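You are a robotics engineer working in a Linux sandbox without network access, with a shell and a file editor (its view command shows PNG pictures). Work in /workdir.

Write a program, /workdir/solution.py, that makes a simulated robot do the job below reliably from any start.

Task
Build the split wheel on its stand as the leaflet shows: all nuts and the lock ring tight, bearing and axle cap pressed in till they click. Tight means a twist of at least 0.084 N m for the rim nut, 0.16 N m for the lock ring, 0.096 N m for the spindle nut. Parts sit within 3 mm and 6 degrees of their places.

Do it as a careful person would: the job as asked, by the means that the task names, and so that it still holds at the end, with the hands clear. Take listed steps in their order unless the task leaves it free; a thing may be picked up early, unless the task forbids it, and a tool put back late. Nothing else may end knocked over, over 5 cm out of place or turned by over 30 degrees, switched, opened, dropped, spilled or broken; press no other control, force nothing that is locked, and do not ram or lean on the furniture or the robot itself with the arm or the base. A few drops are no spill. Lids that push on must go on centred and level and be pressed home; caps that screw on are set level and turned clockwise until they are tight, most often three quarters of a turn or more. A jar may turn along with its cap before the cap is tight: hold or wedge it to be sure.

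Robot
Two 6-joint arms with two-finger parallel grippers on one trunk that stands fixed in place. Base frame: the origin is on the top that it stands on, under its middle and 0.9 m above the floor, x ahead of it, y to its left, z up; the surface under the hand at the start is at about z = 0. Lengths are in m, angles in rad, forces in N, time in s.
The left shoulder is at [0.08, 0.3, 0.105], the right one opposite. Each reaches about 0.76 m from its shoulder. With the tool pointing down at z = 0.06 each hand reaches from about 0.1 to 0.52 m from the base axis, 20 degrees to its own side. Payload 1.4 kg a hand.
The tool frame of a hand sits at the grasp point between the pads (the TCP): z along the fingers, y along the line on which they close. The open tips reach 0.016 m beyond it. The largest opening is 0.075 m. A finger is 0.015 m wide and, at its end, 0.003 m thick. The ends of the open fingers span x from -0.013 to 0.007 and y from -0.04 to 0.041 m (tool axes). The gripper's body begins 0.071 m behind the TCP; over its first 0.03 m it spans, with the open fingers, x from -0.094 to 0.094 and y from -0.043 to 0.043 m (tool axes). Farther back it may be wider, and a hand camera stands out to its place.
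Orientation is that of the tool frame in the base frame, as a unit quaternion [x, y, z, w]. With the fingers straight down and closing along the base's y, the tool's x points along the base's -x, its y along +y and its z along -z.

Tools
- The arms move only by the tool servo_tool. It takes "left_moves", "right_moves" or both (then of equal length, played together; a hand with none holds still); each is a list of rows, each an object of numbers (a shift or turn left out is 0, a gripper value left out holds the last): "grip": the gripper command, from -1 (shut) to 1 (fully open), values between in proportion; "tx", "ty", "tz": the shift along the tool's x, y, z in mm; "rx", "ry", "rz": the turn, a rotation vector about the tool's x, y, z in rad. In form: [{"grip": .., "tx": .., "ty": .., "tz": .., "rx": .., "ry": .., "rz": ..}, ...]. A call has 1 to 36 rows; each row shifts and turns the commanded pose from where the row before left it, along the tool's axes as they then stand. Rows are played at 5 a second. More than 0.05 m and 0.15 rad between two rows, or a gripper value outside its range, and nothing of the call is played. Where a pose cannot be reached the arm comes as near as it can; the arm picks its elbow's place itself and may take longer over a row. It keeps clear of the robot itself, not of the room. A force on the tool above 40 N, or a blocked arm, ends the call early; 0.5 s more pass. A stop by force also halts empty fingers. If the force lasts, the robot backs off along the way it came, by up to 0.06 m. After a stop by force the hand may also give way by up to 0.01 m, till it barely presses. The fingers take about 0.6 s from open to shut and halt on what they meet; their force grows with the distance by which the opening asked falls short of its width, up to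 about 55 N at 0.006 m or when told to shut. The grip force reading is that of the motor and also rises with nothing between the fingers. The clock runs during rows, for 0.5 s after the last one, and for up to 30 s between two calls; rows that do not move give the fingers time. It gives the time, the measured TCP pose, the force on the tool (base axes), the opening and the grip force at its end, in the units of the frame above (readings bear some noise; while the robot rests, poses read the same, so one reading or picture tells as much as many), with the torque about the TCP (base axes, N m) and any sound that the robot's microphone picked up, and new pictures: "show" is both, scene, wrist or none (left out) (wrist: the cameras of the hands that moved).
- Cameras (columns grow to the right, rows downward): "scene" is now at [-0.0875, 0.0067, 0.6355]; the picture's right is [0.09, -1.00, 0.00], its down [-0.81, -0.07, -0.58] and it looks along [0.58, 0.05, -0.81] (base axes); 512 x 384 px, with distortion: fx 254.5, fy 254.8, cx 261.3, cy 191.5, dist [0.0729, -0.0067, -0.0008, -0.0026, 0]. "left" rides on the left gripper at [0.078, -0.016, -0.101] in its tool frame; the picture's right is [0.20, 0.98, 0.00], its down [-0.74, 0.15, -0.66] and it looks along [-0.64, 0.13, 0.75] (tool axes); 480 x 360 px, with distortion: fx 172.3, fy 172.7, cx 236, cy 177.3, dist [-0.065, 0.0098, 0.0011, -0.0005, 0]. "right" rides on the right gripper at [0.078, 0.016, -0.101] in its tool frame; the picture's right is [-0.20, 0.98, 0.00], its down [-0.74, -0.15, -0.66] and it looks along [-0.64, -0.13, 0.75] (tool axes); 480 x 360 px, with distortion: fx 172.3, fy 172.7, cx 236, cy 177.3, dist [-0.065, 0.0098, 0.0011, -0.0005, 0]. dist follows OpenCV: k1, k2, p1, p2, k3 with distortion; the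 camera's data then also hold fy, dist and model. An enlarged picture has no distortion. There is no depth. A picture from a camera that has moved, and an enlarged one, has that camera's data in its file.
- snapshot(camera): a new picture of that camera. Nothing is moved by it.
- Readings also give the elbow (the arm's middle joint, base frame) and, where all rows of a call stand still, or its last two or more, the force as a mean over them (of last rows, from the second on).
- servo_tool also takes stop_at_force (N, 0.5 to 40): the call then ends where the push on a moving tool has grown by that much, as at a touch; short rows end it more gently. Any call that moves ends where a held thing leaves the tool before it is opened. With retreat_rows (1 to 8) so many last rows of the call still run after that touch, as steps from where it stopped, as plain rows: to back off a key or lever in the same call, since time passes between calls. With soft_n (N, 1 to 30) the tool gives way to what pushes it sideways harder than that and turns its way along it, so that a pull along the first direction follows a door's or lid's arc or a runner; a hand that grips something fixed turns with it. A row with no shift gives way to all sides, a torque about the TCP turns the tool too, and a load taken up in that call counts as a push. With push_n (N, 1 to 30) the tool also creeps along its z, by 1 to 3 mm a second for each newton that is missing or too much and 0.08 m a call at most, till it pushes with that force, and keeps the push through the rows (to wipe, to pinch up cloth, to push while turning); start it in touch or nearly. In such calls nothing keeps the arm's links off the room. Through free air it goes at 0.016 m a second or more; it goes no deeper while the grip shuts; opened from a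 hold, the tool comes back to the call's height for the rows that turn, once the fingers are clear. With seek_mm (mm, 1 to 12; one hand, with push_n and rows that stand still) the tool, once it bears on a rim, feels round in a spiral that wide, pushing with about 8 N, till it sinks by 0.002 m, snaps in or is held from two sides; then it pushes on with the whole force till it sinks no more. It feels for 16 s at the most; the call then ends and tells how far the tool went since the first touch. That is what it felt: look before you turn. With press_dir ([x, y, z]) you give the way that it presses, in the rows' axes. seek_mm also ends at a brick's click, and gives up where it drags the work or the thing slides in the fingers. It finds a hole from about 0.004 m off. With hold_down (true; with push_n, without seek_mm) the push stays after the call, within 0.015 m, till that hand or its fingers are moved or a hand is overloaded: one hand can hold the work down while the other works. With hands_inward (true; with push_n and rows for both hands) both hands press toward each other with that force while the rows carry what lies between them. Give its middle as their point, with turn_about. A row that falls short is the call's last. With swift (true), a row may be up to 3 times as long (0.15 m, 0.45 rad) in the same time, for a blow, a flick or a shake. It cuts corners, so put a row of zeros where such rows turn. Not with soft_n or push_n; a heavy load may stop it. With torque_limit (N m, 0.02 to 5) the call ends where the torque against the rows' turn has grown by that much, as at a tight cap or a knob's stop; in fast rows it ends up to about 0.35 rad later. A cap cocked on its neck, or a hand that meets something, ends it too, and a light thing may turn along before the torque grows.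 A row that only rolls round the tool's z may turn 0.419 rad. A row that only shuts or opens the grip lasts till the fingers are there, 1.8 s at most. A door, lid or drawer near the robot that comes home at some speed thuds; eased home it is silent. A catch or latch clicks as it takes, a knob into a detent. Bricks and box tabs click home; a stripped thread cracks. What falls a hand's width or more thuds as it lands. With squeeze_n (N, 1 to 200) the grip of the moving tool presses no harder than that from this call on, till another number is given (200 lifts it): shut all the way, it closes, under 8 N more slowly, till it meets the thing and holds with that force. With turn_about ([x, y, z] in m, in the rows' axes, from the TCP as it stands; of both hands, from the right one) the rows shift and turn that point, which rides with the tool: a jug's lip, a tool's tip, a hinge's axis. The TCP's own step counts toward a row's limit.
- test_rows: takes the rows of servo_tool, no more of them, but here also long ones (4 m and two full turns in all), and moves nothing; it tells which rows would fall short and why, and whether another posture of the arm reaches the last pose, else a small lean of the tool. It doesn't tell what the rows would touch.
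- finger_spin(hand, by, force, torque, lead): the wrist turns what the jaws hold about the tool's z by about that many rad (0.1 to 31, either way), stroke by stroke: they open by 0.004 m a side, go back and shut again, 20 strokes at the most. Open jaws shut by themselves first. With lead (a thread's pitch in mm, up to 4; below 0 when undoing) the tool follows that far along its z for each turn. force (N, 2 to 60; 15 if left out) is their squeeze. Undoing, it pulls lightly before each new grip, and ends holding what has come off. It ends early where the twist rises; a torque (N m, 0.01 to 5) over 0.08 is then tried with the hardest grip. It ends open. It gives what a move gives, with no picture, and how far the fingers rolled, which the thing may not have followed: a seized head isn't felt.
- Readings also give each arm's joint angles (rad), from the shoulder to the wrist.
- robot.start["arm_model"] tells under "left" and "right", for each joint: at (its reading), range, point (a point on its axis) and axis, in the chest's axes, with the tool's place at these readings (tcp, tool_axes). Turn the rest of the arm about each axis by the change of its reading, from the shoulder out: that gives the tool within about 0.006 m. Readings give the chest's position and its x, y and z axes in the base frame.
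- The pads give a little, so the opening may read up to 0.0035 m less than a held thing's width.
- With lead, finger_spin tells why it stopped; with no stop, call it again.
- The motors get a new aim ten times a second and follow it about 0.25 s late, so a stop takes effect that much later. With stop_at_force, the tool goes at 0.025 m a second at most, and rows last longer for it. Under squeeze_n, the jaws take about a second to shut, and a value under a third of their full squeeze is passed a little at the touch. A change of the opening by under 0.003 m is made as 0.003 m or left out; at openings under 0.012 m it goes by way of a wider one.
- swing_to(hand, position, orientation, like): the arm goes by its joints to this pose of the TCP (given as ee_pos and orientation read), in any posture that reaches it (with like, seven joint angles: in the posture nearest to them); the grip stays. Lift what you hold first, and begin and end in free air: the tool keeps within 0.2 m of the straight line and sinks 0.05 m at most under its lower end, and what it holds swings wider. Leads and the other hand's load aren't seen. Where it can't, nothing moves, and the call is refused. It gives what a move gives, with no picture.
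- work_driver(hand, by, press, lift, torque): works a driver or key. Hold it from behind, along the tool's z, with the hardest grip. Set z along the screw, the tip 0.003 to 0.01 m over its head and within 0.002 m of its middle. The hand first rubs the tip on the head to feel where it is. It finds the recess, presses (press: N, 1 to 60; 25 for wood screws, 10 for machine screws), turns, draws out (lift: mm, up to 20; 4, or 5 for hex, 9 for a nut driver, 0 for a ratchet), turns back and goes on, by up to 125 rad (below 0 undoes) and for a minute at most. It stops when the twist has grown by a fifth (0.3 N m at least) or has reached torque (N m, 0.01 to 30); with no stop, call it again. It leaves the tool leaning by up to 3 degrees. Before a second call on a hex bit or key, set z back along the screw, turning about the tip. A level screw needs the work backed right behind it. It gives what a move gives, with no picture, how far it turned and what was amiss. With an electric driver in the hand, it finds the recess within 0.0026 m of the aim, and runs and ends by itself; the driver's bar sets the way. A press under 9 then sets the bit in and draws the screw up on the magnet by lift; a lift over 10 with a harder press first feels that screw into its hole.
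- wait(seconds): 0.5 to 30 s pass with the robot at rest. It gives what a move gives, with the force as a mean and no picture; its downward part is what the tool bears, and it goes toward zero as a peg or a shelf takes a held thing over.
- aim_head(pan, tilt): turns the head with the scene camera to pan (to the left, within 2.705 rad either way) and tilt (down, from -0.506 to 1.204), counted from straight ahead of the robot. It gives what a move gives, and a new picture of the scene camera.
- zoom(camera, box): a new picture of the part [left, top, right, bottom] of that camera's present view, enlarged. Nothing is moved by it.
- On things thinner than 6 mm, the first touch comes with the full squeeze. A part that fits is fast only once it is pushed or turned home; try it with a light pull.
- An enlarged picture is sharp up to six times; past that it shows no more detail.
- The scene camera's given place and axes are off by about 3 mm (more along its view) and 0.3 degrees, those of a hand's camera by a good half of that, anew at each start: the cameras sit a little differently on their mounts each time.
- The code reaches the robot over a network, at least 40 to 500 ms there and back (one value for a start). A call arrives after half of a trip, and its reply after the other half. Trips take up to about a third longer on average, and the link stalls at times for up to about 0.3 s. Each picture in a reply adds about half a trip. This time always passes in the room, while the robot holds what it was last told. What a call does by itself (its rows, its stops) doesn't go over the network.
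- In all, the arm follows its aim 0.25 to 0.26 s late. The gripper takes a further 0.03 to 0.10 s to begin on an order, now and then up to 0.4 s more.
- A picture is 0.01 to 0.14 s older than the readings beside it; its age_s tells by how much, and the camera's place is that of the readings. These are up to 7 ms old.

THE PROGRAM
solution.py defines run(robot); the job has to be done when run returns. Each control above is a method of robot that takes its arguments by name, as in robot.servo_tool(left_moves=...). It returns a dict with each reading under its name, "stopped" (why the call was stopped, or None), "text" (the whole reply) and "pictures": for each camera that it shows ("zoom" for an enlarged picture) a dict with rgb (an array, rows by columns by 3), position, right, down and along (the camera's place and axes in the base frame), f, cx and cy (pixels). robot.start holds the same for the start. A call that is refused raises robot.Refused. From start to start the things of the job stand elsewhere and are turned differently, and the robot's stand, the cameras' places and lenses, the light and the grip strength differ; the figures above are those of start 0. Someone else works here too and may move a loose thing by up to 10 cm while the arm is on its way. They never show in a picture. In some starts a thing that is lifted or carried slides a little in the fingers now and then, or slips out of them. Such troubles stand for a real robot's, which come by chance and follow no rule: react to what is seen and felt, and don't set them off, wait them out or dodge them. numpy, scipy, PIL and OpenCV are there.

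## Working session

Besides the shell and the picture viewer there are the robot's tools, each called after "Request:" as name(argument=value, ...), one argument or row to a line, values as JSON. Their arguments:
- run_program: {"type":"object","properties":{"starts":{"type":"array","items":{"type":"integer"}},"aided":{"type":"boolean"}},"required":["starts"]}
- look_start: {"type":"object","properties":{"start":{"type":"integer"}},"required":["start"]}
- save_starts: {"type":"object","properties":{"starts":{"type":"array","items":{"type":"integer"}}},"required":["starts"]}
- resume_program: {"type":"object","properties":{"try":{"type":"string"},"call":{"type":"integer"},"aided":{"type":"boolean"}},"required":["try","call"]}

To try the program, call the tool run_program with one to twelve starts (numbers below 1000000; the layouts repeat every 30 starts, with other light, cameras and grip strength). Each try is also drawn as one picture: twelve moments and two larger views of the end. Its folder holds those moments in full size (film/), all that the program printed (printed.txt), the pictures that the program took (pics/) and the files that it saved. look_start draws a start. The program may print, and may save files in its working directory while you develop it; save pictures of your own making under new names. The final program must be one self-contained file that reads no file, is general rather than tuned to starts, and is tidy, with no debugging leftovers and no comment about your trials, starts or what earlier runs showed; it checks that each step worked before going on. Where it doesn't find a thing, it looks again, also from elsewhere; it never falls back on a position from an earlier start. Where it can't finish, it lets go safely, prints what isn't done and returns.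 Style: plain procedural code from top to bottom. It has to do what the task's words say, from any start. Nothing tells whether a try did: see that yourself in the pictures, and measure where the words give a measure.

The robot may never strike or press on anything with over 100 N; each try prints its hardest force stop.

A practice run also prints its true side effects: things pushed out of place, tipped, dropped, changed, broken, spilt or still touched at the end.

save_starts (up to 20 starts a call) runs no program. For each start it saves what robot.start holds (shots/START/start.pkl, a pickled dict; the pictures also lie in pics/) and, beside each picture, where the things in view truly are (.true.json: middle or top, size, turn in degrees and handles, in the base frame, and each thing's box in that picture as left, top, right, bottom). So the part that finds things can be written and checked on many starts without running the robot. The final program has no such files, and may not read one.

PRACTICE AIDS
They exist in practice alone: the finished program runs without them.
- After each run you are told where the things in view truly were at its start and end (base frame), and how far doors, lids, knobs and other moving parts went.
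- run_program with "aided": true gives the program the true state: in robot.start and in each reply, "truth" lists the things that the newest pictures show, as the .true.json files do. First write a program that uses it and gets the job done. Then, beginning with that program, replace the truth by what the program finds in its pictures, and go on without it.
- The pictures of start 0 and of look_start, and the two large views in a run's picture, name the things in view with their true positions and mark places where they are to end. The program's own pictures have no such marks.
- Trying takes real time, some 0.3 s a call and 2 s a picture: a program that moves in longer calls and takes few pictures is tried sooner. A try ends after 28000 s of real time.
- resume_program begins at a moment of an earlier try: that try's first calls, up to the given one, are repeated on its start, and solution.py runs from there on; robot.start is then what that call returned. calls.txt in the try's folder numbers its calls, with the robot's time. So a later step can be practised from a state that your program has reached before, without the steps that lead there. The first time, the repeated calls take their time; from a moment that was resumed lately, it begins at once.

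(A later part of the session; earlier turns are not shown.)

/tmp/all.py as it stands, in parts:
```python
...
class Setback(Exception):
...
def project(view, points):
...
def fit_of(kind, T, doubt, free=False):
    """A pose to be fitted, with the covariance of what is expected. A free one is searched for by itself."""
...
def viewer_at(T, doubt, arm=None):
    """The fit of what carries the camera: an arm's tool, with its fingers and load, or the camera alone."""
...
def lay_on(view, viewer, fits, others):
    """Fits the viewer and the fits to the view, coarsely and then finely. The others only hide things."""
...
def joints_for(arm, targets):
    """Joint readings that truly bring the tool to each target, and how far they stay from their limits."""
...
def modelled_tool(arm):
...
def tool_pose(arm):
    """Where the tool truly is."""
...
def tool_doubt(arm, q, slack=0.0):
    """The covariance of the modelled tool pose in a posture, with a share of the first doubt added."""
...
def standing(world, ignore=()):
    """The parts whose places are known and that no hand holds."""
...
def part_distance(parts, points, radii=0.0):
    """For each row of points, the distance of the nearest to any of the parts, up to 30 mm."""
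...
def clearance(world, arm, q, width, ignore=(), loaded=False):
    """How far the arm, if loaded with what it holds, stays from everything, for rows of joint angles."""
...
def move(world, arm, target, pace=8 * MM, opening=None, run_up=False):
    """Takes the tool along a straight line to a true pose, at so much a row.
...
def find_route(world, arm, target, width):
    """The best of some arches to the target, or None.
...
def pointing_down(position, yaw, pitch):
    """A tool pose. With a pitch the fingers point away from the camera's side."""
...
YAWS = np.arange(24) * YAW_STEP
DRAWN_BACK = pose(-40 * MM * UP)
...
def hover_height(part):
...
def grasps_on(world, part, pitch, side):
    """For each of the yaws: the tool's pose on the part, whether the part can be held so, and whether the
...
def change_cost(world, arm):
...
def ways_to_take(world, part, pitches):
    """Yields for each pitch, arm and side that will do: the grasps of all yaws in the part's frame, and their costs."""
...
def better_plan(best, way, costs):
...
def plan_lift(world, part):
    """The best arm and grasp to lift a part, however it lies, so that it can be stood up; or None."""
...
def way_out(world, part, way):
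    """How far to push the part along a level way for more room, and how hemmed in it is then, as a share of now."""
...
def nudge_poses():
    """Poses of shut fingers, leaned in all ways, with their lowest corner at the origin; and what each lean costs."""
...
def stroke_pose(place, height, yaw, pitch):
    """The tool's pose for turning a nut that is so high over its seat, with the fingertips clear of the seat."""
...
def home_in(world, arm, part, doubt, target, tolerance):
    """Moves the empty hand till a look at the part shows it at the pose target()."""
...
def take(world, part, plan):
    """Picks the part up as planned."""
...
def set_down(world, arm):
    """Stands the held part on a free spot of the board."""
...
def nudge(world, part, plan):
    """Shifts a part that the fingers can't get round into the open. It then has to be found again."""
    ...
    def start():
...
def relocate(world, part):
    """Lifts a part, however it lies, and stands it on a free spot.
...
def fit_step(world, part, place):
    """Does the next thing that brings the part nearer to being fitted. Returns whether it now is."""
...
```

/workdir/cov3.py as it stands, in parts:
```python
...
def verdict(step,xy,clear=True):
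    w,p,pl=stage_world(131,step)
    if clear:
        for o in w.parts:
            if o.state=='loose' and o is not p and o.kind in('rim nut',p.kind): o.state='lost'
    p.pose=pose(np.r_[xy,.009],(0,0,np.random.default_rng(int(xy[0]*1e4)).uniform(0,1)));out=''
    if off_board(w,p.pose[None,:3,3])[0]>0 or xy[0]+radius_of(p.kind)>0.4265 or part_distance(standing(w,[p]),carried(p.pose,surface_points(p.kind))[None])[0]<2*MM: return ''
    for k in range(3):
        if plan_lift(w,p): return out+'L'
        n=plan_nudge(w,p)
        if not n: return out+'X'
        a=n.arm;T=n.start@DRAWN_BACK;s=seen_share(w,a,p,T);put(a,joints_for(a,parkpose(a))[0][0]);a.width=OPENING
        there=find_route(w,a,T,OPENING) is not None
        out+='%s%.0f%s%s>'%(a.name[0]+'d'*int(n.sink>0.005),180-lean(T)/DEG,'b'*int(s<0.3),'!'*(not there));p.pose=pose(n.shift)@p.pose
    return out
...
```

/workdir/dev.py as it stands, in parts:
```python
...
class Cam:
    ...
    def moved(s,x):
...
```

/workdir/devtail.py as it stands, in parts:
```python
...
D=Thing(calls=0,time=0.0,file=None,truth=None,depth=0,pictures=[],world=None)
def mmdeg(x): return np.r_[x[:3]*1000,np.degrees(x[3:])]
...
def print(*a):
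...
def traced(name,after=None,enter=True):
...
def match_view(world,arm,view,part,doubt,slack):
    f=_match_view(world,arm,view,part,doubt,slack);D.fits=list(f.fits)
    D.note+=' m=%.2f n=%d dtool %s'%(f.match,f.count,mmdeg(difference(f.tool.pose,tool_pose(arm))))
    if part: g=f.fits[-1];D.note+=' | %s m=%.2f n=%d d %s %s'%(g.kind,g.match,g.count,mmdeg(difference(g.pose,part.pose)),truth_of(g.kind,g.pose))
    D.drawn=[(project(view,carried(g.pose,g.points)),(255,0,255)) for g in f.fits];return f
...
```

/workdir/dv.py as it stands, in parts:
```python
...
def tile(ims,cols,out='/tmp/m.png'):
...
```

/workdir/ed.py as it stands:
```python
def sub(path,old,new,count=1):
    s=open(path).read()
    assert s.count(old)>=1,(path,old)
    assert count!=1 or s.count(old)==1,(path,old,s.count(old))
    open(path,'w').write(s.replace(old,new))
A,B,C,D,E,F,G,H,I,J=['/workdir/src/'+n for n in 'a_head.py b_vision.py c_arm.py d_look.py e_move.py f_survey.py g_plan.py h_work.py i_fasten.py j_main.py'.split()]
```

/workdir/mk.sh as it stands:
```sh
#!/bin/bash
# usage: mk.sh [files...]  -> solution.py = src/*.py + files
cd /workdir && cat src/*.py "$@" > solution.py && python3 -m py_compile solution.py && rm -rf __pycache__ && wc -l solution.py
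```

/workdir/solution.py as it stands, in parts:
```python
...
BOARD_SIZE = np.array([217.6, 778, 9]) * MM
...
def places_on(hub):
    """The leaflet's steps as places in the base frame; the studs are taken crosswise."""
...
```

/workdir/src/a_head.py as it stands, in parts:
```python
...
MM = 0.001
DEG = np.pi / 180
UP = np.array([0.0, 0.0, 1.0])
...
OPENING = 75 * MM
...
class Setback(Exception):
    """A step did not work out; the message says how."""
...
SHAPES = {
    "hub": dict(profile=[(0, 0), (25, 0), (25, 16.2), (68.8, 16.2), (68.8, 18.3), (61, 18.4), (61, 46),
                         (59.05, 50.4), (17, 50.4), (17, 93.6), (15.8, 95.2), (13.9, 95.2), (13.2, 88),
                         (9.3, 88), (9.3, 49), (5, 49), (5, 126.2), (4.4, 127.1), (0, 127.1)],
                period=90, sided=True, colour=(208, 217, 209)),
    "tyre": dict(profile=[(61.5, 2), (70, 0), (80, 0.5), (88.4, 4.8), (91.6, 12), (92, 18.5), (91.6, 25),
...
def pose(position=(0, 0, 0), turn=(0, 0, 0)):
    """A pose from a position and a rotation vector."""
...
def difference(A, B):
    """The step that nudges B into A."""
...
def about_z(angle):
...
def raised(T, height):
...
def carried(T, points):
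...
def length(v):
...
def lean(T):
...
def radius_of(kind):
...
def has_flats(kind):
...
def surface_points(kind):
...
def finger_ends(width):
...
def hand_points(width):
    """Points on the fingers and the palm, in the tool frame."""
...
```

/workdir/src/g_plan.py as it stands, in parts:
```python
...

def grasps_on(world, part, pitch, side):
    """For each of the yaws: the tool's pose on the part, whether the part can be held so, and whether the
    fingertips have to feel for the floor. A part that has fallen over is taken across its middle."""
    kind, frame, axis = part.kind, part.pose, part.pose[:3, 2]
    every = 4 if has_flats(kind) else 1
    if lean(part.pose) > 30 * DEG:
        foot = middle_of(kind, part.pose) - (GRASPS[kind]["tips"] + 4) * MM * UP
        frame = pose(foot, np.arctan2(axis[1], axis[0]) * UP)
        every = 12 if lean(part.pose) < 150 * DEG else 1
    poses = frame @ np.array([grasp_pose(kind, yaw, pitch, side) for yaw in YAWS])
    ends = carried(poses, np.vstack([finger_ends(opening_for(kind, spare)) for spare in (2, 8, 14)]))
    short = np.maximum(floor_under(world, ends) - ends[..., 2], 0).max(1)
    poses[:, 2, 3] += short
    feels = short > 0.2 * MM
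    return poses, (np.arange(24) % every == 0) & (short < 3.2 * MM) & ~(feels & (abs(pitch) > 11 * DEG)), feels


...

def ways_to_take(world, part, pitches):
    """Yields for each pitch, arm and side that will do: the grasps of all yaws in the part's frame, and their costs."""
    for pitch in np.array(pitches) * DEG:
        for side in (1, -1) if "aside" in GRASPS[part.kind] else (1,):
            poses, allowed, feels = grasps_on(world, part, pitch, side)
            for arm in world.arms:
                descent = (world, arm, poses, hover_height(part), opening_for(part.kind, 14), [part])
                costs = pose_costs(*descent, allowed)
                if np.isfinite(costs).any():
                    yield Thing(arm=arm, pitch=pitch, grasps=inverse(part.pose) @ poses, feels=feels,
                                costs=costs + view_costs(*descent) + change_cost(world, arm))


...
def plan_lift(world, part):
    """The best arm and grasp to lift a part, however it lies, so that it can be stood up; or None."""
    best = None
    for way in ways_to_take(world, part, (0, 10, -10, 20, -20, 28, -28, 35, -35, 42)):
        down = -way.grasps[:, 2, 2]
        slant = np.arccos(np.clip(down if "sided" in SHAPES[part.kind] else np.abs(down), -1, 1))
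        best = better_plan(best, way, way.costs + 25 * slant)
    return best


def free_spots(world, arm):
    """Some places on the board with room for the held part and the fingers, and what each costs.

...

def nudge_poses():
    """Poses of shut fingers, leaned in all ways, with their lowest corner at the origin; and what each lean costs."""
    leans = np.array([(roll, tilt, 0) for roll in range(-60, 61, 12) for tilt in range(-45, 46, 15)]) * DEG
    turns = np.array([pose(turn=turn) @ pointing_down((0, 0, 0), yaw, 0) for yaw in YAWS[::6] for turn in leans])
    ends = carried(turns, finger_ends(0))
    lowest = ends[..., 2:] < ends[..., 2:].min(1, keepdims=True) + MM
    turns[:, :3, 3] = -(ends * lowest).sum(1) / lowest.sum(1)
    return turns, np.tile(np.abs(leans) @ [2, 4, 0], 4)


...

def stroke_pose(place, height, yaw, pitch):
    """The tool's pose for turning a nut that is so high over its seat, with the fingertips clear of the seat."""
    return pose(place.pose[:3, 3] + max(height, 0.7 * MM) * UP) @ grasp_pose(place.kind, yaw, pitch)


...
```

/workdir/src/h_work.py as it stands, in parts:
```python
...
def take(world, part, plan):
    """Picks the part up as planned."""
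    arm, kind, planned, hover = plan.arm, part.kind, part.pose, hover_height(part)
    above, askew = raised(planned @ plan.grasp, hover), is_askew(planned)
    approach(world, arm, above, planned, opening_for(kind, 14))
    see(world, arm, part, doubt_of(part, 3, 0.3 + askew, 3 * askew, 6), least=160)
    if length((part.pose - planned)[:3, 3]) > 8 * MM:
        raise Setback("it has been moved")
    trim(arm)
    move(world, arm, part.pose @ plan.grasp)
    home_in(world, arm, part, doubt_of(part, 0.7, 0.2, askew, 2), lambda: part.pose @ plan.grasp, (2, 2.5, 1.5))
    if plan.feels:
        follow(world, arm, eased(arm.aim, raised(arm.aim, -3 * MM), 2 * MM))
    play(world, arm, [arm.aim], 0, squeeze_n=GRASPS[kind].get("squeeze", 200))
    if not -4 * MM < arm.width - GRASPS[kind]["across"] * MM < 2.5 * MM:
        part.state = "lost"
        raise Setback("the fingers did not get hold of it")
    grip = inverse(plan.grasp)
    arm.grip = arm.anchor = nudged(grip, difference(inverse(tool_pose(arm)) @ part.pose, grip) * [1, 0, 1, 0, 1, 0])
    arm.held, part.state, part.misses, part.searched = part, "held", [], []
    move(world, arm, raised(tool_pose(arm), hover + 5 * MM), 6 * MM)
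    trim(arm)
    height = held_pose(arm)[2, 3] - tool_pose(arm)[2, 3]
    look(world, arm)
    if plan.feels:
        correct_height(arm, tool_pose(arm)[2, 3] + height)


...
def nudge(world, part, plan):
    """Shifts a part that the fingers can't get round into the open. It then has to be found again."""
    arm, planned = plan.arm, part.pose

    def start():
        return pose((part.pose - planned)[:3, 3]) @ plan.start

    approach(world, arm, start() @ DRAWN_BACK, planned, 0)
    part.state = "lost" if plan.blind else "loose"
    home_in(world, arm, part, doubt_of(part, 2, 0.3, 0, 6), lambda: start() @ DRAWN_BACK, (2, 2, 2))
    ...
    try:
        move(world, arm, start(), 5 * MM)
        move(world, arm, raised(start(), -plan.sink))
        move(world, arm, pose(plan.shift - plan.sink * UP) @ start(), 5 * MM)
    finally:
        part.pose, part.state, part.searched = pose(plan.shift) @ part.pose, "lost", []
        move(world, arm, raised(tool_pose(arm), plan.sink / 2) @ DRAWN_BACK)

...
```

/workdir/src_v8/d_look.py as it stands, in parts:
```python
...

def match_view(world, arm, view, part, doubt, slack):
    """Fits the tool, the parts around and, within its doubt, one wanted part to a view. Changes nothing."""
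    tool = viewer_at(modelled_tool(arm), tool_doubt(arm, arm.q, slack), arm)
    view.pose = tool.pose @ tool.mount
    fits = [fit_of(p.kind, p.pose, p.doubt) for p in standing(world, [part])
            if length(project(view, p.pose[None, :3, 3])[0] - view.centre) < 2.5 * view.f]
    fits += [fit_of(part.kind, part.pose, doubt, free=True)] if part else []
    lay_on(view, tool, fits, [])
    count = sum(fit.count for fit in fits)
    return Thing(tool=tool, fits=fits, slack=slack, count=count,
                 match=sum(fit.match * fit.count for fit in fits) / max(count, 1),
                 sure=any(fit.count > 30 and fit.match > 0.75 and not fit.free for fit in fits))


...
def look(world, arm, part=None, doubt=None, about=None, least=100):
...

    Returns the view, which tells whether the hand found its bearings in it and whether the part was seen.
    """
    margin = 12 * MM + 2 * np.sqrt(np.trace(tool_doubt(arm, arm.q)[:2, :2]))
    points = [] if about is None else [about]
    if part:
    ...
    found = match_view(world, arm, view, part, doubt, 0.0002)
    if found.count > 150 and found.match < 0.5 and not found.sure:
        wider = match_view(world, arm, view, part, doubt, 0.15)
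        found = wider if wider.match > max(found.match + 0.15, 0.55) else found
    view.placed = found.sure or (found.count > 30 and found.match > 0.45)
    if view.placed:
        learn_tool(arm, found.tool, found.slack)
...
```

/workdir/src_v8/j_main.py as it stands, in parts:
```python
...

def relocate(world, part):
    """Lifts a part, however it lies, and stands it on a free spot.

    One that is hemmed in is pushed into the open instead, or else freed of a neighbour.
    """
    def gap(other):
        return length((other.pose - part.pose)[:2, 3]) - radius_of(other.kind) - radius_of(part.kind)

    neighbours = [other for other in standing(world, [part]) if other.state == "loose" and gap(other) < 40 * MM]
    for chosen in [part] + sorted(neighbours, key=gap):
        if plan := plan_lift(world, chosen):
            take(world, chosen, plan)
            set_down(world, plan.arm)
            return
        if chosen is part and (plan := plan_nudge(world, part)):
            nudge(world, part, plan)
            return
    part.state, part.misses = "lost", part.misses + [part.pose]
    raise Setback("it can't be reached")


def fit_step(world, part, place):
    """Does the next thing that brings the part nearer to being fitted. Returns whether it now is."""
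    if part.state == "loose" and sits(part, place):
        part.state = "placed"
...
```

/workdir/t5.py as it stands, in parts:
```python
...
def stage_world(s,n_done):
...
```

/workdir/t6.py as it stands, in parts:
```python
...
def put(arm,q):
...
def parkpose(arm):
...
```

```bash
cd /workdir; cp -r src src_v9; cat > /tmp/e1.py <<'E'
exec(open('ed.py').read())
sub(D,'''def match_view(world, arm, view, part, doubt, slack):
    """Fits the tool, the parts around and, within its doubt, one wanted part to a view. Changes nothing."""
    tool = viewer_at(modelled_tool(arm), tool_doubt(arm, arm.q, slack), arm)
    view.pose = tool.pose @ tool.mount
    fits = [fit_of(p.kind, p.pose, p.doubt) for p in standing(world, [part])
            if length(project(view, p.pose[None, :3, 3])[0] - view.centre) < 2.5 * view.f]
    fits += [fit_of(part.kind, part.pose, doubt, free=True)] if part else []
    lay_on(view, tool, fits, [])
    count = sum(fit.count for fit in fits)
    return Thing(tool=tool, fits=fits, slack=slack, count=count,
                 match=sum(fit.match * fit.count for fit in fits) / max(count, 1),
                 sure=any(fit.count > 30 and fit.match > 0.75 and not fit.free for fit in fits))
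''','''def tally(fits):
    """How many points of edges the fits show, and the share of them that matched."""
    count = sum(fit.count for fit in fits)
    return Thing(count=count, match=sum(fit.match * fit.count for fit in fits) / max(count, 1))


def match_view(world, arm, view, part, doubt, slack):
    """Fits the tool, the landmarks around and, within its doubt, one wanted part to a view. Changes nothing."""
    tool = viewer_at(modelled_tool(arm), tool_doubt(arm, arm.q, slack), arm)
    view.pose = tool.pose @ tool.mount
    marks = [fit_of(p.kind, p.pose, p.doubt) for p in standing(world, [part])
             if length(project(view, p.pose[None, :3, 3])[0] - view.centre) < 2.5 * view.f]
    fits = marks + ([fit_of(part.kind, part.pose, doubt, free=True)] if part else [])
    lay_on(view, tool, fits, [])
    return Thing(tool=tool, fits=fits, slack=slack, whole=tally(fits), marks=tally(marks),
                 sure=any(fit.count > 30 and fit.match > 0.75 for fit in marks))
''')
sub(D,'''    Returns the view, which tells whether the hand found its bearings in it and whether the part was seen.
    """
''','''    Returns the view, which tells whether the hand found its bearings in it and whether the part was seen.
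    Only landmarks can show that the hand is far off, for the wanted part may have been moved.
    """
''')
sub(D,'''    if found.count > 150 and found.match < 0.5 and not found.sure:
        wider = match_view(world, arm, view, part, doubt, 0.15)
        found = wider if wider.match > max(found.match + 0.15, 0.55) else found
    view.placed = found.sure or (found.count > 30 and found.match > 0.45)
''','''    if found.marks.count > 150 and found.marks.match < 0.5 and not found.sure:
        wider = match_view(world, arm, view, part, doubt, 0.15)
        found = wider if wider.marks.match > max(found.marks.match + 0.15, 0.55) else found
    view.placed = found.sure or (found.whole.count > 30 and found.whole.match > 0.45)
''')
sub(H,'''    move(world, arm, part.pose @ plan.grasp)
    home_in(''','''    move(world, arm, part.pose @ plan.grasp)
    if (arm.reading - arm.aim)[2, 3] > 10 * MM:
        part.state = "lost"
        raise Setback("the hand met something on its way down")
    home_in(''')
sub('devtail.py',"(f.match,f.count,mmdeg(difference(f.tool.pose","(f.whole.match,f.whole.count,mmdeg(difference(f.tool.pose")
E
python3 /tmp/e1.py; grep -n "\.match\b\|\.count\b" src/f_survey.py mock.py stress.py | head -20; cat mock.py | head -80
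```

```text
src/f_survey.py:72:    if board.match < 0.4:
src/f_survey.py:210:    if fit.count >= 20 and fit.shown > 0.3 and len(shown) and not is_taken(world, kind, fit.pose):
src/f_survey.py:211:        fit.score = fit.match * min(0.3 + 1.6 * colour[pixel_index(project(view, shown), colour.shape)].mean(), 1)
mock.py:54:    G['log']('look n=%d'%sum(f.count for f in fits),'part %s n=%d shown %.2f'%(part.kind,mine[0].count,mine[0].shown) if mine else '')
"""offline smoke test: ideal arm, logged survey, no hand vision. usage: mock.py START [code]"""
import sys,os,pickle,time
import numpy as np
src=open('/workdir/solution.py').read()
G={'__name__':'sol'};exec(compile(src,'/workdir/solution.py','exec'),G);globals().update({k:v for k,v in G.items() if not k.startswith('__') and k!='print'})
S=int(sys.argv[1]);os.makedirs('/tmp/mock%d'%S,exist_ok=True);os.chdir('/tmp/mock%d'%S);open('log.txt','w').close()
start=pickle.load(open('/workdir/shots/%d/start.pkl'%S,'rb'))
lens,tiles,_=pickle.load(open('/workdir/runs/010_start%d/survey.pkl'%(S%12),'rb'))
M=Thing(near=None,turned=0.0,world=None)
class Robot:
    Refused=RuntimeError
    def __init__(s):
        s.start=start;s.arms={n:make_arm(start,n) for n in('left','right')};s.t=0;s.state=dict(start)
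    def reply(s,text='',stopped=None,**k): return dict(s.state,time=s.t,stopped=stopped,text=text,**k)
    def servo_tool(s,**k):
        text='';stopped=None
        for n,a in s.arms.items():
            rows=k.get(n+'_moves')
            if not rows: continue
            assert 1<=len(rows)<=36
            twist=0
            for r in rows:
                t=np.array([r.get(x,0) for x in('tx','ty','tz')])*MM;w=np.array([r.get(x,0) for x in('rx','ry','rz')]);m=3 if k.get('swift') else 1
                assert np.linalg.norm(t)<=0.05*m and np.linalg.norm(w)<=0.15*m,(t,w)
                a.aim=a.aim@pose(t,w)
                if 'grip' in r: a.width=(r['grip']+1)/2*OPENING
                if a.width==0 and M.near and M.near.state=='placed' and 'nut' in M.near.kind+'nut'*('lock' in M.near.kind):
                    M.near.mock=getattr(M.near,'mock',0)+w[2]
                    lim={'rim nut':36,'spindle nut':38.5,'lock ring':22}[M.near.kind]
                    if M.near.mock>lim: twist=(M.near.mock-lim)*2
                    if 'torque_limit' in k and twist>k['torque_limit']: stopped='torque';break
            q,room=joints_for(a,a.aim)
            if room[0]<-0.005: G['log']('MOCK out of reach',room,a.aim[:3,3])
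            s.t+=0.8+0.2*len(rows);q7=np.zeros(7);q7[JOINTS]=q[0]
            w=a.width
            if w==0 and M.near: w=(GRASPS[M.near.kind]['across']-1.5)*MM
            if M.near and M.near.state=='placed' and M.near.kind in('hub bearing','axle cap') and a.aim[2,3]<M.near.pose[2,3]+height_of(M.near.kind)+7*MM: text='heard: snap'
            s.state.update({n+'_ee_pos':a.aim[:3,3].tolist(),n+'_orientation':Rotation.from_matrix(a.aim[:3,:3]).as_quat().tolist(),n+'_joint angles':q7.tolist(),n+'_grip_width':w,n+'_torque':[0,0,twist]})
        return s.reply(text,stopped)
    def aim_head(s,**k): s.tiles=iter(tiles*2);return s.reply(pictures=dict(scene=lens))
    def wait(s,**k): return s.reply()
    def zoom(s,**k): s.t+=.3;return dict(pictures={'zoom':next(s.tiles)},text='')
def look(world,arm,part=None,doubt=None,about=None,least=100):
    if part: M.near=part
    world.robot._r.t+=0.8;G['D'].calls+=1
    tool=viewer_at(modelled_tool(arm),tool_doubt(arm,arm.q),arm);tool.left=spread(.3,.5,.1,.1);learn_tool(arm,tool,0)
    cam=tool_pose(arm)@arm.mount;pts=[] if about is None else [about]
    if part: pts.append(box_about(part.pose,radius_of(part.kind)+.014,height_of(part.kind)))
    if arm.held: pts.append(box_about(held_pose(arm),radius_of(arm.held.kind)+.004,height_of(arm.held.kind)))
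    b=zoom_box(arm.lens,cam,np.vstack(pts),least);k=480/(b[2]-b[0])
    v=Thing(pose=cam,f=arm.lens['f']*k,centre=(np.array([arm.lens['cx'],arm.lens['cy']])-b[:2])*k,rgb=np.zeros((360,480,0)))
    fits=[fit_of(p.kind,p.pose,p.doubt) for p in standing(world)];trace_edges(v,viewer_at(tool_pose(arm),spread(),arm),fits,[])
    mine=[f for f,p in zip(fits,standing(world)) if p is part]
    G['log']('look n=%d'%sum(f.count for f in fits),'part %s n=%d shown %.2f'%(part.kind,mine[0].count,mine[0].shown) if mine else '')
    return Thing(seen=bool(part),placed=True)
G['look']=look;G['colour_gain']=lambda w,v,o,f=colour_gain:f(w,v,o) if hasattr(v,'rgb') else o;G['calibrate_mount']=lambda w,a:True
if len(sys.argv)>2: exec(sys.argv[2],G)
t=time.time();r=Robot();G['run'](r);print('sim time',r.t,'cpu',time.time()-t)
```

```bash
cd /workdir; cat > /tmp/e2.py <<'E'
exec(open('ed.py').read())
s=open(G).read();a=s.index('def nudge_poses():');b=s.index('def stroke_pose(')
s=s[:a]+'''def nudge_poses(height):
    """Poses of shut fingers, leaned in all ways, for pushing along x; and what each costs.

    They stand on the floor squarely behind a part of this height that has the foot of its back at the origin.
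    """
    leans = np.array([(roll, tilt, 0) for roll in range(-60, 61, 12) for tilt in range(-45, 46, 15)]) * DEG
    turns = np.array([pose(turn=turn) @ pointing_down((0, 0, 0), yaw, 0) for yaw in YAWS[::6] for turn in leans])
    edges = [finger_ends(0) - back * UP for back in np.arange(20) * MM]
    x, y, z = np.moveaxis(carried(turns, np.vstack([hand_points(0), *edges])), -1, 0)
    over_floor = z - z.min(1, keepdims=True)
    front = np.where(over_floor < height, x, -np.inf).max(1)
    left, right = (np.where(over_floor < min(height, 8 * MM), side * y, -np.inf).max(1) for side in (1, -1))
    turns[:, :3, 3] = -np.c_[front, (left - right) / 2, z.min(1)]
    return turns, np.tile(np.abs(leans) @ [2, 4, 0], 4) + 30 * MM / (left + right)


def can_be_lifted_at(world, part, T):
    here, part.pose = part.pose, T
    try:
        return plan_lift(world, part) is not None
    finally:
        part.pose = here


def plan_nudge(world, part):
    """The best way for shut fingers to push a part, if possible to where it can be lifted; or None.

    They come along their own axis to a start just over the floor.
    """
    body, others, best = carried(part.pose, surface_points(part.kind)), standing(world, [part]), None
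    middle, height = np.r_[body.mean(0)[:2], body[:, 2].min()], np.ptp(body[:, 2])
    (turns, turn_costs), top = nudge_poses(height), middle + height * UP
    ways = [(yaw, *way_out(world, part, about_z(yaw)[:3, 0])) for yaw in YAWS]
    ways = [(yaw, shift, crowding, can_be_lifted_at(world, part, pose(shift) @ part.pose))
            for yaw, shift, crowding in ways if crowding < 0.8]
    for (yaw, shift, crowding, frees), arm in product(ways, world.arms):
        way = about_z(yaw)[:3, 0]
        starts = pose(middle - (((middle - body) @ way).max() + 4 * MM) * way + 3 * MM * UP, yaw * UP) @ turns
        ends, eyes = pose(shift + 4 * MM * way) @ starts, carried(starts @ DRAWN_BACK, arm.mount[None, :3, 3])
        blind = part_distance(others, top + np.linspace(0.05, 1, 30)[:, None] * (eyes - top)) < 0
        costs = 10 * crowding + turn_costs + change_cost(world, arm) + 6 * blind + 20 * (not frees)
        least = best.cost if best else np.inf
        for poses in (starts, ends, (starts + ends) / 2, starts @ DRAWN_BACK, ends @ DRAWN_BACK):
            if (open_to := costs < least).any():
                q, room = joints_for(arm, poses[open_to])
                free = (room > 0.03) & (clearance(world, arm, q, 0, [part]) > 1.5 * MM)
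                costs[open_to] += np.where(free, np.exp(-room.clip(0) / 0.06), np.inf)
        k = np.argmin(costs)
        if costs[k] < least and find_route(world, arm, starts[k] @ DRAWN_BACK, arm.width) is not None:
            best = Thing(cost=costs[k], arm=arm, start=starts[k], shift=shift + 4 * MM * way, blind=blind[k],
                         frees=frees)
    return best


'''+s[b:]
open(G,'w').write(s)
sub(H,'''        move(world, arm, raised(start(), -plan.sink))
        move(world, arm, pose(plan.shift - plan.sink * UP) @ start(), 5 * MM)
''','''        for step in (0, plan.shift):
            move(world, arm, pose(step - 3.5 * MM * UP) @ start(), 5 * MM)
''')
sub(H,"raised(tool_pose(arm), plan.sink / 2) @ DRAWN_BACK","raised(tool_pose(arm), 2 * MM) @ DRAWN_BACK")
s=open(J).read();a=s.index('def relocate(');b=s.index('def fit_step(')
s=s[:a]+'''def relocate(world, part):
    """Lifts a part, however it lies, and stands it on a free spot.

    One that is hemmed in is pushed into the open instead, if need be after its neighbours have made way.
    """
    def gap(other):
        return length((other.pose - part.pose)[:2, 3]) - radius_of(other.kind) - radius_of(part.kind)

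    neighbours = [other for other in standing(world, [part]) if other.state == "loose" and gap(other) < 24 * MM]
    push = None
    for chosen in [part] + sorted(neighbours, key=gap):
        if plan := plan_lift(world, chosen):
            take(world, chosen, plan)
            set_down(world, plan.arm)
            return
        if chosen is part and (push := plan_nudge(world, part)) and push.frees:
            break
    if push is None:
        part.state, part.misses = "lost", part.misses + [part.pose]
        raise Setback("it can't be reached")
    nudge(world, part, push)


'''+s[b:]
open(J,'w').write(s)
sub('cov3.py',"a.name[0]+'d'*int(n.sink>0.005)","a.name[0]+'?'*int(not n.frees)")
E
python3 /tmp/e2.py; export OMP_NUM_THREADS=1 OPENBLAS_NUM_THREADS=1; time python3 cov3.py 9 -35,-45,-53,-60,-75,-90,-110 88,94,100,106,112
```

```text
    88              94              100             106             112             
-35 X               X               X               X               X               
-45 X               X               X               r45>L           r45>L           
-53 X               X               r47>L           X               r47>L           
-60 X               r?58>r45>L      r?57>r45>L      X               L               
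-75 X               r57>r32>L       r48b>L          L               L               
-90 X                                                                               
-110 r48b>L          X               X               r45>L           l19>L           
real	4m54.267s
user	4m43.092s
sys	0m10.611s
```

```bash
cd /workdir; cat > /tmp/e3.py <<'E'
exec(open('ed.py').read())
sub(G,'''def grasps_on(world, part, pitch, side):
    """For each of the yaws: the tool's pose on the part, whether the part can be held so, and whether the
    fingertips have to feel for the floor. A part that has fallen over is taken across its middle."""
    kind, frame, axis = part.kind, part.pose, part.pose[:3, 2]
    every = 4 if has_flats(kind) else 1
''','''def grasps_on(world, part, pitch, side, square):
    """For each of the yaws: the tool's pose on the part, whether the part can be held so, and whether the
    fingertips have to feel for the floor.

    A square grasp takes a nut by its flats. A part that has fallen over is taken across its middle.
    """
    kind, frame, axis = part.kind, part.pose, part.pose[:3, 2]
    every = 4 if square and has_flats(kind) else 1
''')
sub(G,"def ways_to_take(world, part, pitches):","def ways_to_take(world, part, pitches, square=True):")
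sub(G,"grasps_on(world, part, pitch, side)\n","grasps_on(world, part, pitch, side, square)\n")
sub(G,'''    best = None
    for way in ways_to_take(world, part, (0, 10, -10, 20, -20, 28, -28, 35, -35, 42)):
        down = -way.grasps[:, 2, 2]
        slant = np.arccos(np.clip(down if "sided" in SHAPES[part.kind] else np.abs(down), -1, 1))
        best = better_plan(best, way, way.costs + 25 * slant)
    return best
''','''    best = None
    for square in (True, False)[:1 + has_flats(part.kind)]:
        for way in ways_to_take(world, part, (0, 10, -10, 20, -20, 28, -28, 35, -35, 42), square):
            down = -way.grasps[:, 2, 2]
            slant = np.arccos(np.clip(down if "sided" in SHAPES[part.kind] else np.abs(down), -1, 1))
            best = better_plan(best, way, way.costs + 25 * slant)
        if best:
            break
    return best
''')
E
python3 /tmp/e3.py; grep -n "def has_flats" -A3 src/a_head.py; cat > cov4.py <<'E'
from t6 import *
step=int(sys.argv[1]);AZ,RS=([float(x) for x in a.split(',')] for a in sys.argv[2:4]);print('    '+''.join('%-10d'%r for r in RS))
def v(xy):
    w,p,pl=stage_world(131,step)
    for o in w.parts:
        if o.state=='loose' and o is not p and (o.kind in('rim nut',p.kind) or length(o.pose[:2,3]-xy)-radius_of(o.kind)-radius_of(p.kind)<24*MM): o.state='lost'
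    p.pose=pose(np.r_[xy,.009],(0,0,np.random.default_rng(int(xy[0]*1e4)).uniform(0,1)))
    if xy[0]+radius_of(p.kind)>0.4265: return ''
    n=plan_lift(w,p)
    if not n: return '.'
    T=p.pose@n.grasp;a=n.arm;put(a,joints_for(a,parkpose(a))[0][0]);a.width=OPENING
    there=find_route(w,a,raised(T,hover_height(p)),OPENING) is not None
    return '%s%.0f c%.0f%s'%(a.name[0],180-lean(T)/DEG,n.cost,'!'*(not there))
for az in AZ: print('%4d '%az+''.join('%-10s'%v(np.array([.314,.092])+r*MM*np.array([np.cos(az*DEG),np.sin(az*DEG)])) for r in RS),flush=True)
E
export OMP_NUM_THREADS=1 OPENBLAS_NUM_THREADS=1; time python3 cov4.py 9 -25,-35,-45,-53,-60,-68,-75,-90,-110,-130 88,92,96,100,104,108,112,118,124
```

```text
221:def has_flats(kind):
222-    return len(SHAPES[kind].get("corners", [])) == 6
223-
224-
    88        92        96        100       104       108       112       118       124       
 -25 .         .         .         .         .         .         .                             
 -35 .         .         .         .         .         .         .         .         .         
 -45 .         .         .         .         .         .         l10 c16   l10 c9    r42 c22   
 -53 .         .         .         .         .         .         r42 c24   l10 c8    l0 c2     
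 -60 .         .         .         .         .         l0 c13    l0 c11    l10 c7    l0 c1     
 -68 .         .         .         .         l0 c13    l10 c20   l0 c12    l0 c5     l0 c1     
 -75 .         .         .         .         l0 c13    l10 c19   l0 c11    l0 c4     l0 c1     
 -90 .         .         .         .         l0 c13    r20 c12   l10 c9    l0 c3     l0 c1     
-110 .         .         .         .         l20 c11   l10 c9    l10 c6    l0 c3     l0 c1     
-130 .         .         .         l20 c12   l20 c10   l20 c10   l10 c7    l0 c2     l0 c1     
real	2m4.928s
user	2m3.362s
sys	0m1.415s
```

```bash
cd /workdir; cat > /tmp/e4.py <<'E'
exec(open('ed.py').read())
sub(G,"for yaw in YAWS[::6] for turn in leans","for yaw in YAWS[::2] for turn in leans")
sub(G,"np.tile(np.abs(leans) @ [2, 4, 0], 4)","np.tile(np.abs(leans) @ [2, 4, 0], 12)")
sub(G,"for roll in range(-60, 61, 12) for tilt in range(-45, 46, 15)","for roll in range(-60, 61, 15) for tilt in range(-40, 41, 20)")
sub('cov3.py',"o.kind in('rim nut',p.kind): o.state","(o.kind in('rim nut',p.kind) or length(o.pose[:2,3]-xy)-radius_of(o.kind)-radius_of(p.kind)<24*MM): o.state")
E
python3 /tmp/e4.py; export OMP_NUM_THREADS=1 OPENBLAS_NUM_THREADS=1; time timeout 570 python3 cov3.py 9 -35,-45,-53,-60,-75,-90,-110 93,99,105
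```

```text
    93              99              105             
-35 X               X               X               
-45 X               X               X               
-53 X               X               X               
-60 X               r60>L           L               
-75 r36>L           r49>L           L               
-90 r45b>L          r45b>L          L               
-110 r45>L           l15>L           L               
real	4m43.912s
user	4m36.335s
sys	0m7.363s
```

```bash
cd /workdir; cat > /tmp/e5.py <<'E'
exec(open('ed.py').read())
sub(G,"for roll in range(-60, 61, 15) for tilt in range(-40, 41, 20)","for roll in range(-60, 61, 12) for tilt in range(-45, 46, 15)")
sub(G,"if crowding < 0.8]","if crowding < 0.95]")
E
python3 /tmp/e5.py; export OMP_NUM_THREADS=1 OPENBLAS_NUM_THREADS=1; time timeout 570 python3 cov3.py 9 -35,-45,-53,-60 93,99,105,111
```

```text
    93              99              105             111             
-35 X               X               X               X               
-45 X               X               r51>L           l30>L           
-53 X               r47>L           r51>L           L               
-60 r?58>r45>L      r57>L           L               L               
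real	5m52.253s
user	5m39.511s
sys	0m12.222s
```

```bash
cd /workdir; cat > exp8.py <<'E'

CASES={0:[('rim nut',-60,96),('axle spacer',-150,97)],1:[('rim nut',-53,100),('hub bearing',-85,98)],2:[('rim nut',-75,94),('wide washer',135,98)],
       3:[('rim nut',-45,106),('spindle nut',110,95)],6:[('rim nut',-60,105),('axle cap',65,98)],7:[('rim nut',-80,95),('disc spacer',-125,103)]}
_persist8,_free8=persist,free_spots
traced('plan_nudge',None,False);traced('nudge')
_short8=short
def short(x): return _short8(x)+(' frees %d blind %d cost %.1f'%(x.frees,x.blind,x.cost) if isinstance(x,Thing) and hasattr(x,'frees') else '')
def free_spots(world,arm):
    return (D.spot[None],np.zeros(1)) if getattr(D,'spot',None) is not None else _free8(world,arm)
def free_step(world,part,place):
    if part.state=='held': set_down(world,world.arm);return True
    was=part.pose;D.taken=None;relocate(world,part);return D.taken is part
_take8=take
def take(world,part,plan):
    _take8(world,part,plan);D.taken=part
_views8=search_views
def search_views(world,part):
    for k,v in enumerate(_views8(world,part)):
        if len(part.searched)>7: return
        yield v
def persist(world,step,part,place):
    if step is clear_step: return _persist8(world,step,part,place)
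    if part.kind!='tyre': return
    parts=[];places=places_on(world.hub.pose)
    for kind,az,r in CASES[D.start]:
        p=next(p for p in world.parts if p.kind==kind and all(p is not o for o in parts))
        D.spot=np.r_[world.hub.pose[:2,3]+r*MM*np.array([np.cos(az*DEG),np.sin(az*DEG)]),BOARD_SIZE[2]]
        try: _persist8(world,free_step,p,next(q for q in places if q.kind==kind));parts.append(p)
        except Setback as e:
            print('EXP setup failed',kind,e);D.spot=None
            if world.arm.held: set_down(world,world.arm)
    D.spot=None;_persist8(world,step,part,place)
    for p in parts:
        try: _persist8(world,free_step,p,next(q for q in places if q.kind==p.kind));print('EXP freed',p.kind)
        except Setback as e: print('EXP failed',p.kind,e)
E
./mk.sh devtail.py exp8.py; export OMP_NUM_THREADS=1 OPENBLAS_NUM_THREADS=1; cp solution.py /tmp/exp_solution.py; ./mk.sh devtail.py; python3 mock.py 3 | tail -3; grep -c RESULT /tmp/mock3/log.txt; cp /tmp/exp_solution.py solution.py
```

```text
2467 solution.py
2432 solution.py
end 595 1208.3999999999946
sim time 1208.3999999999946 cpu 100.26730060577393
20
```

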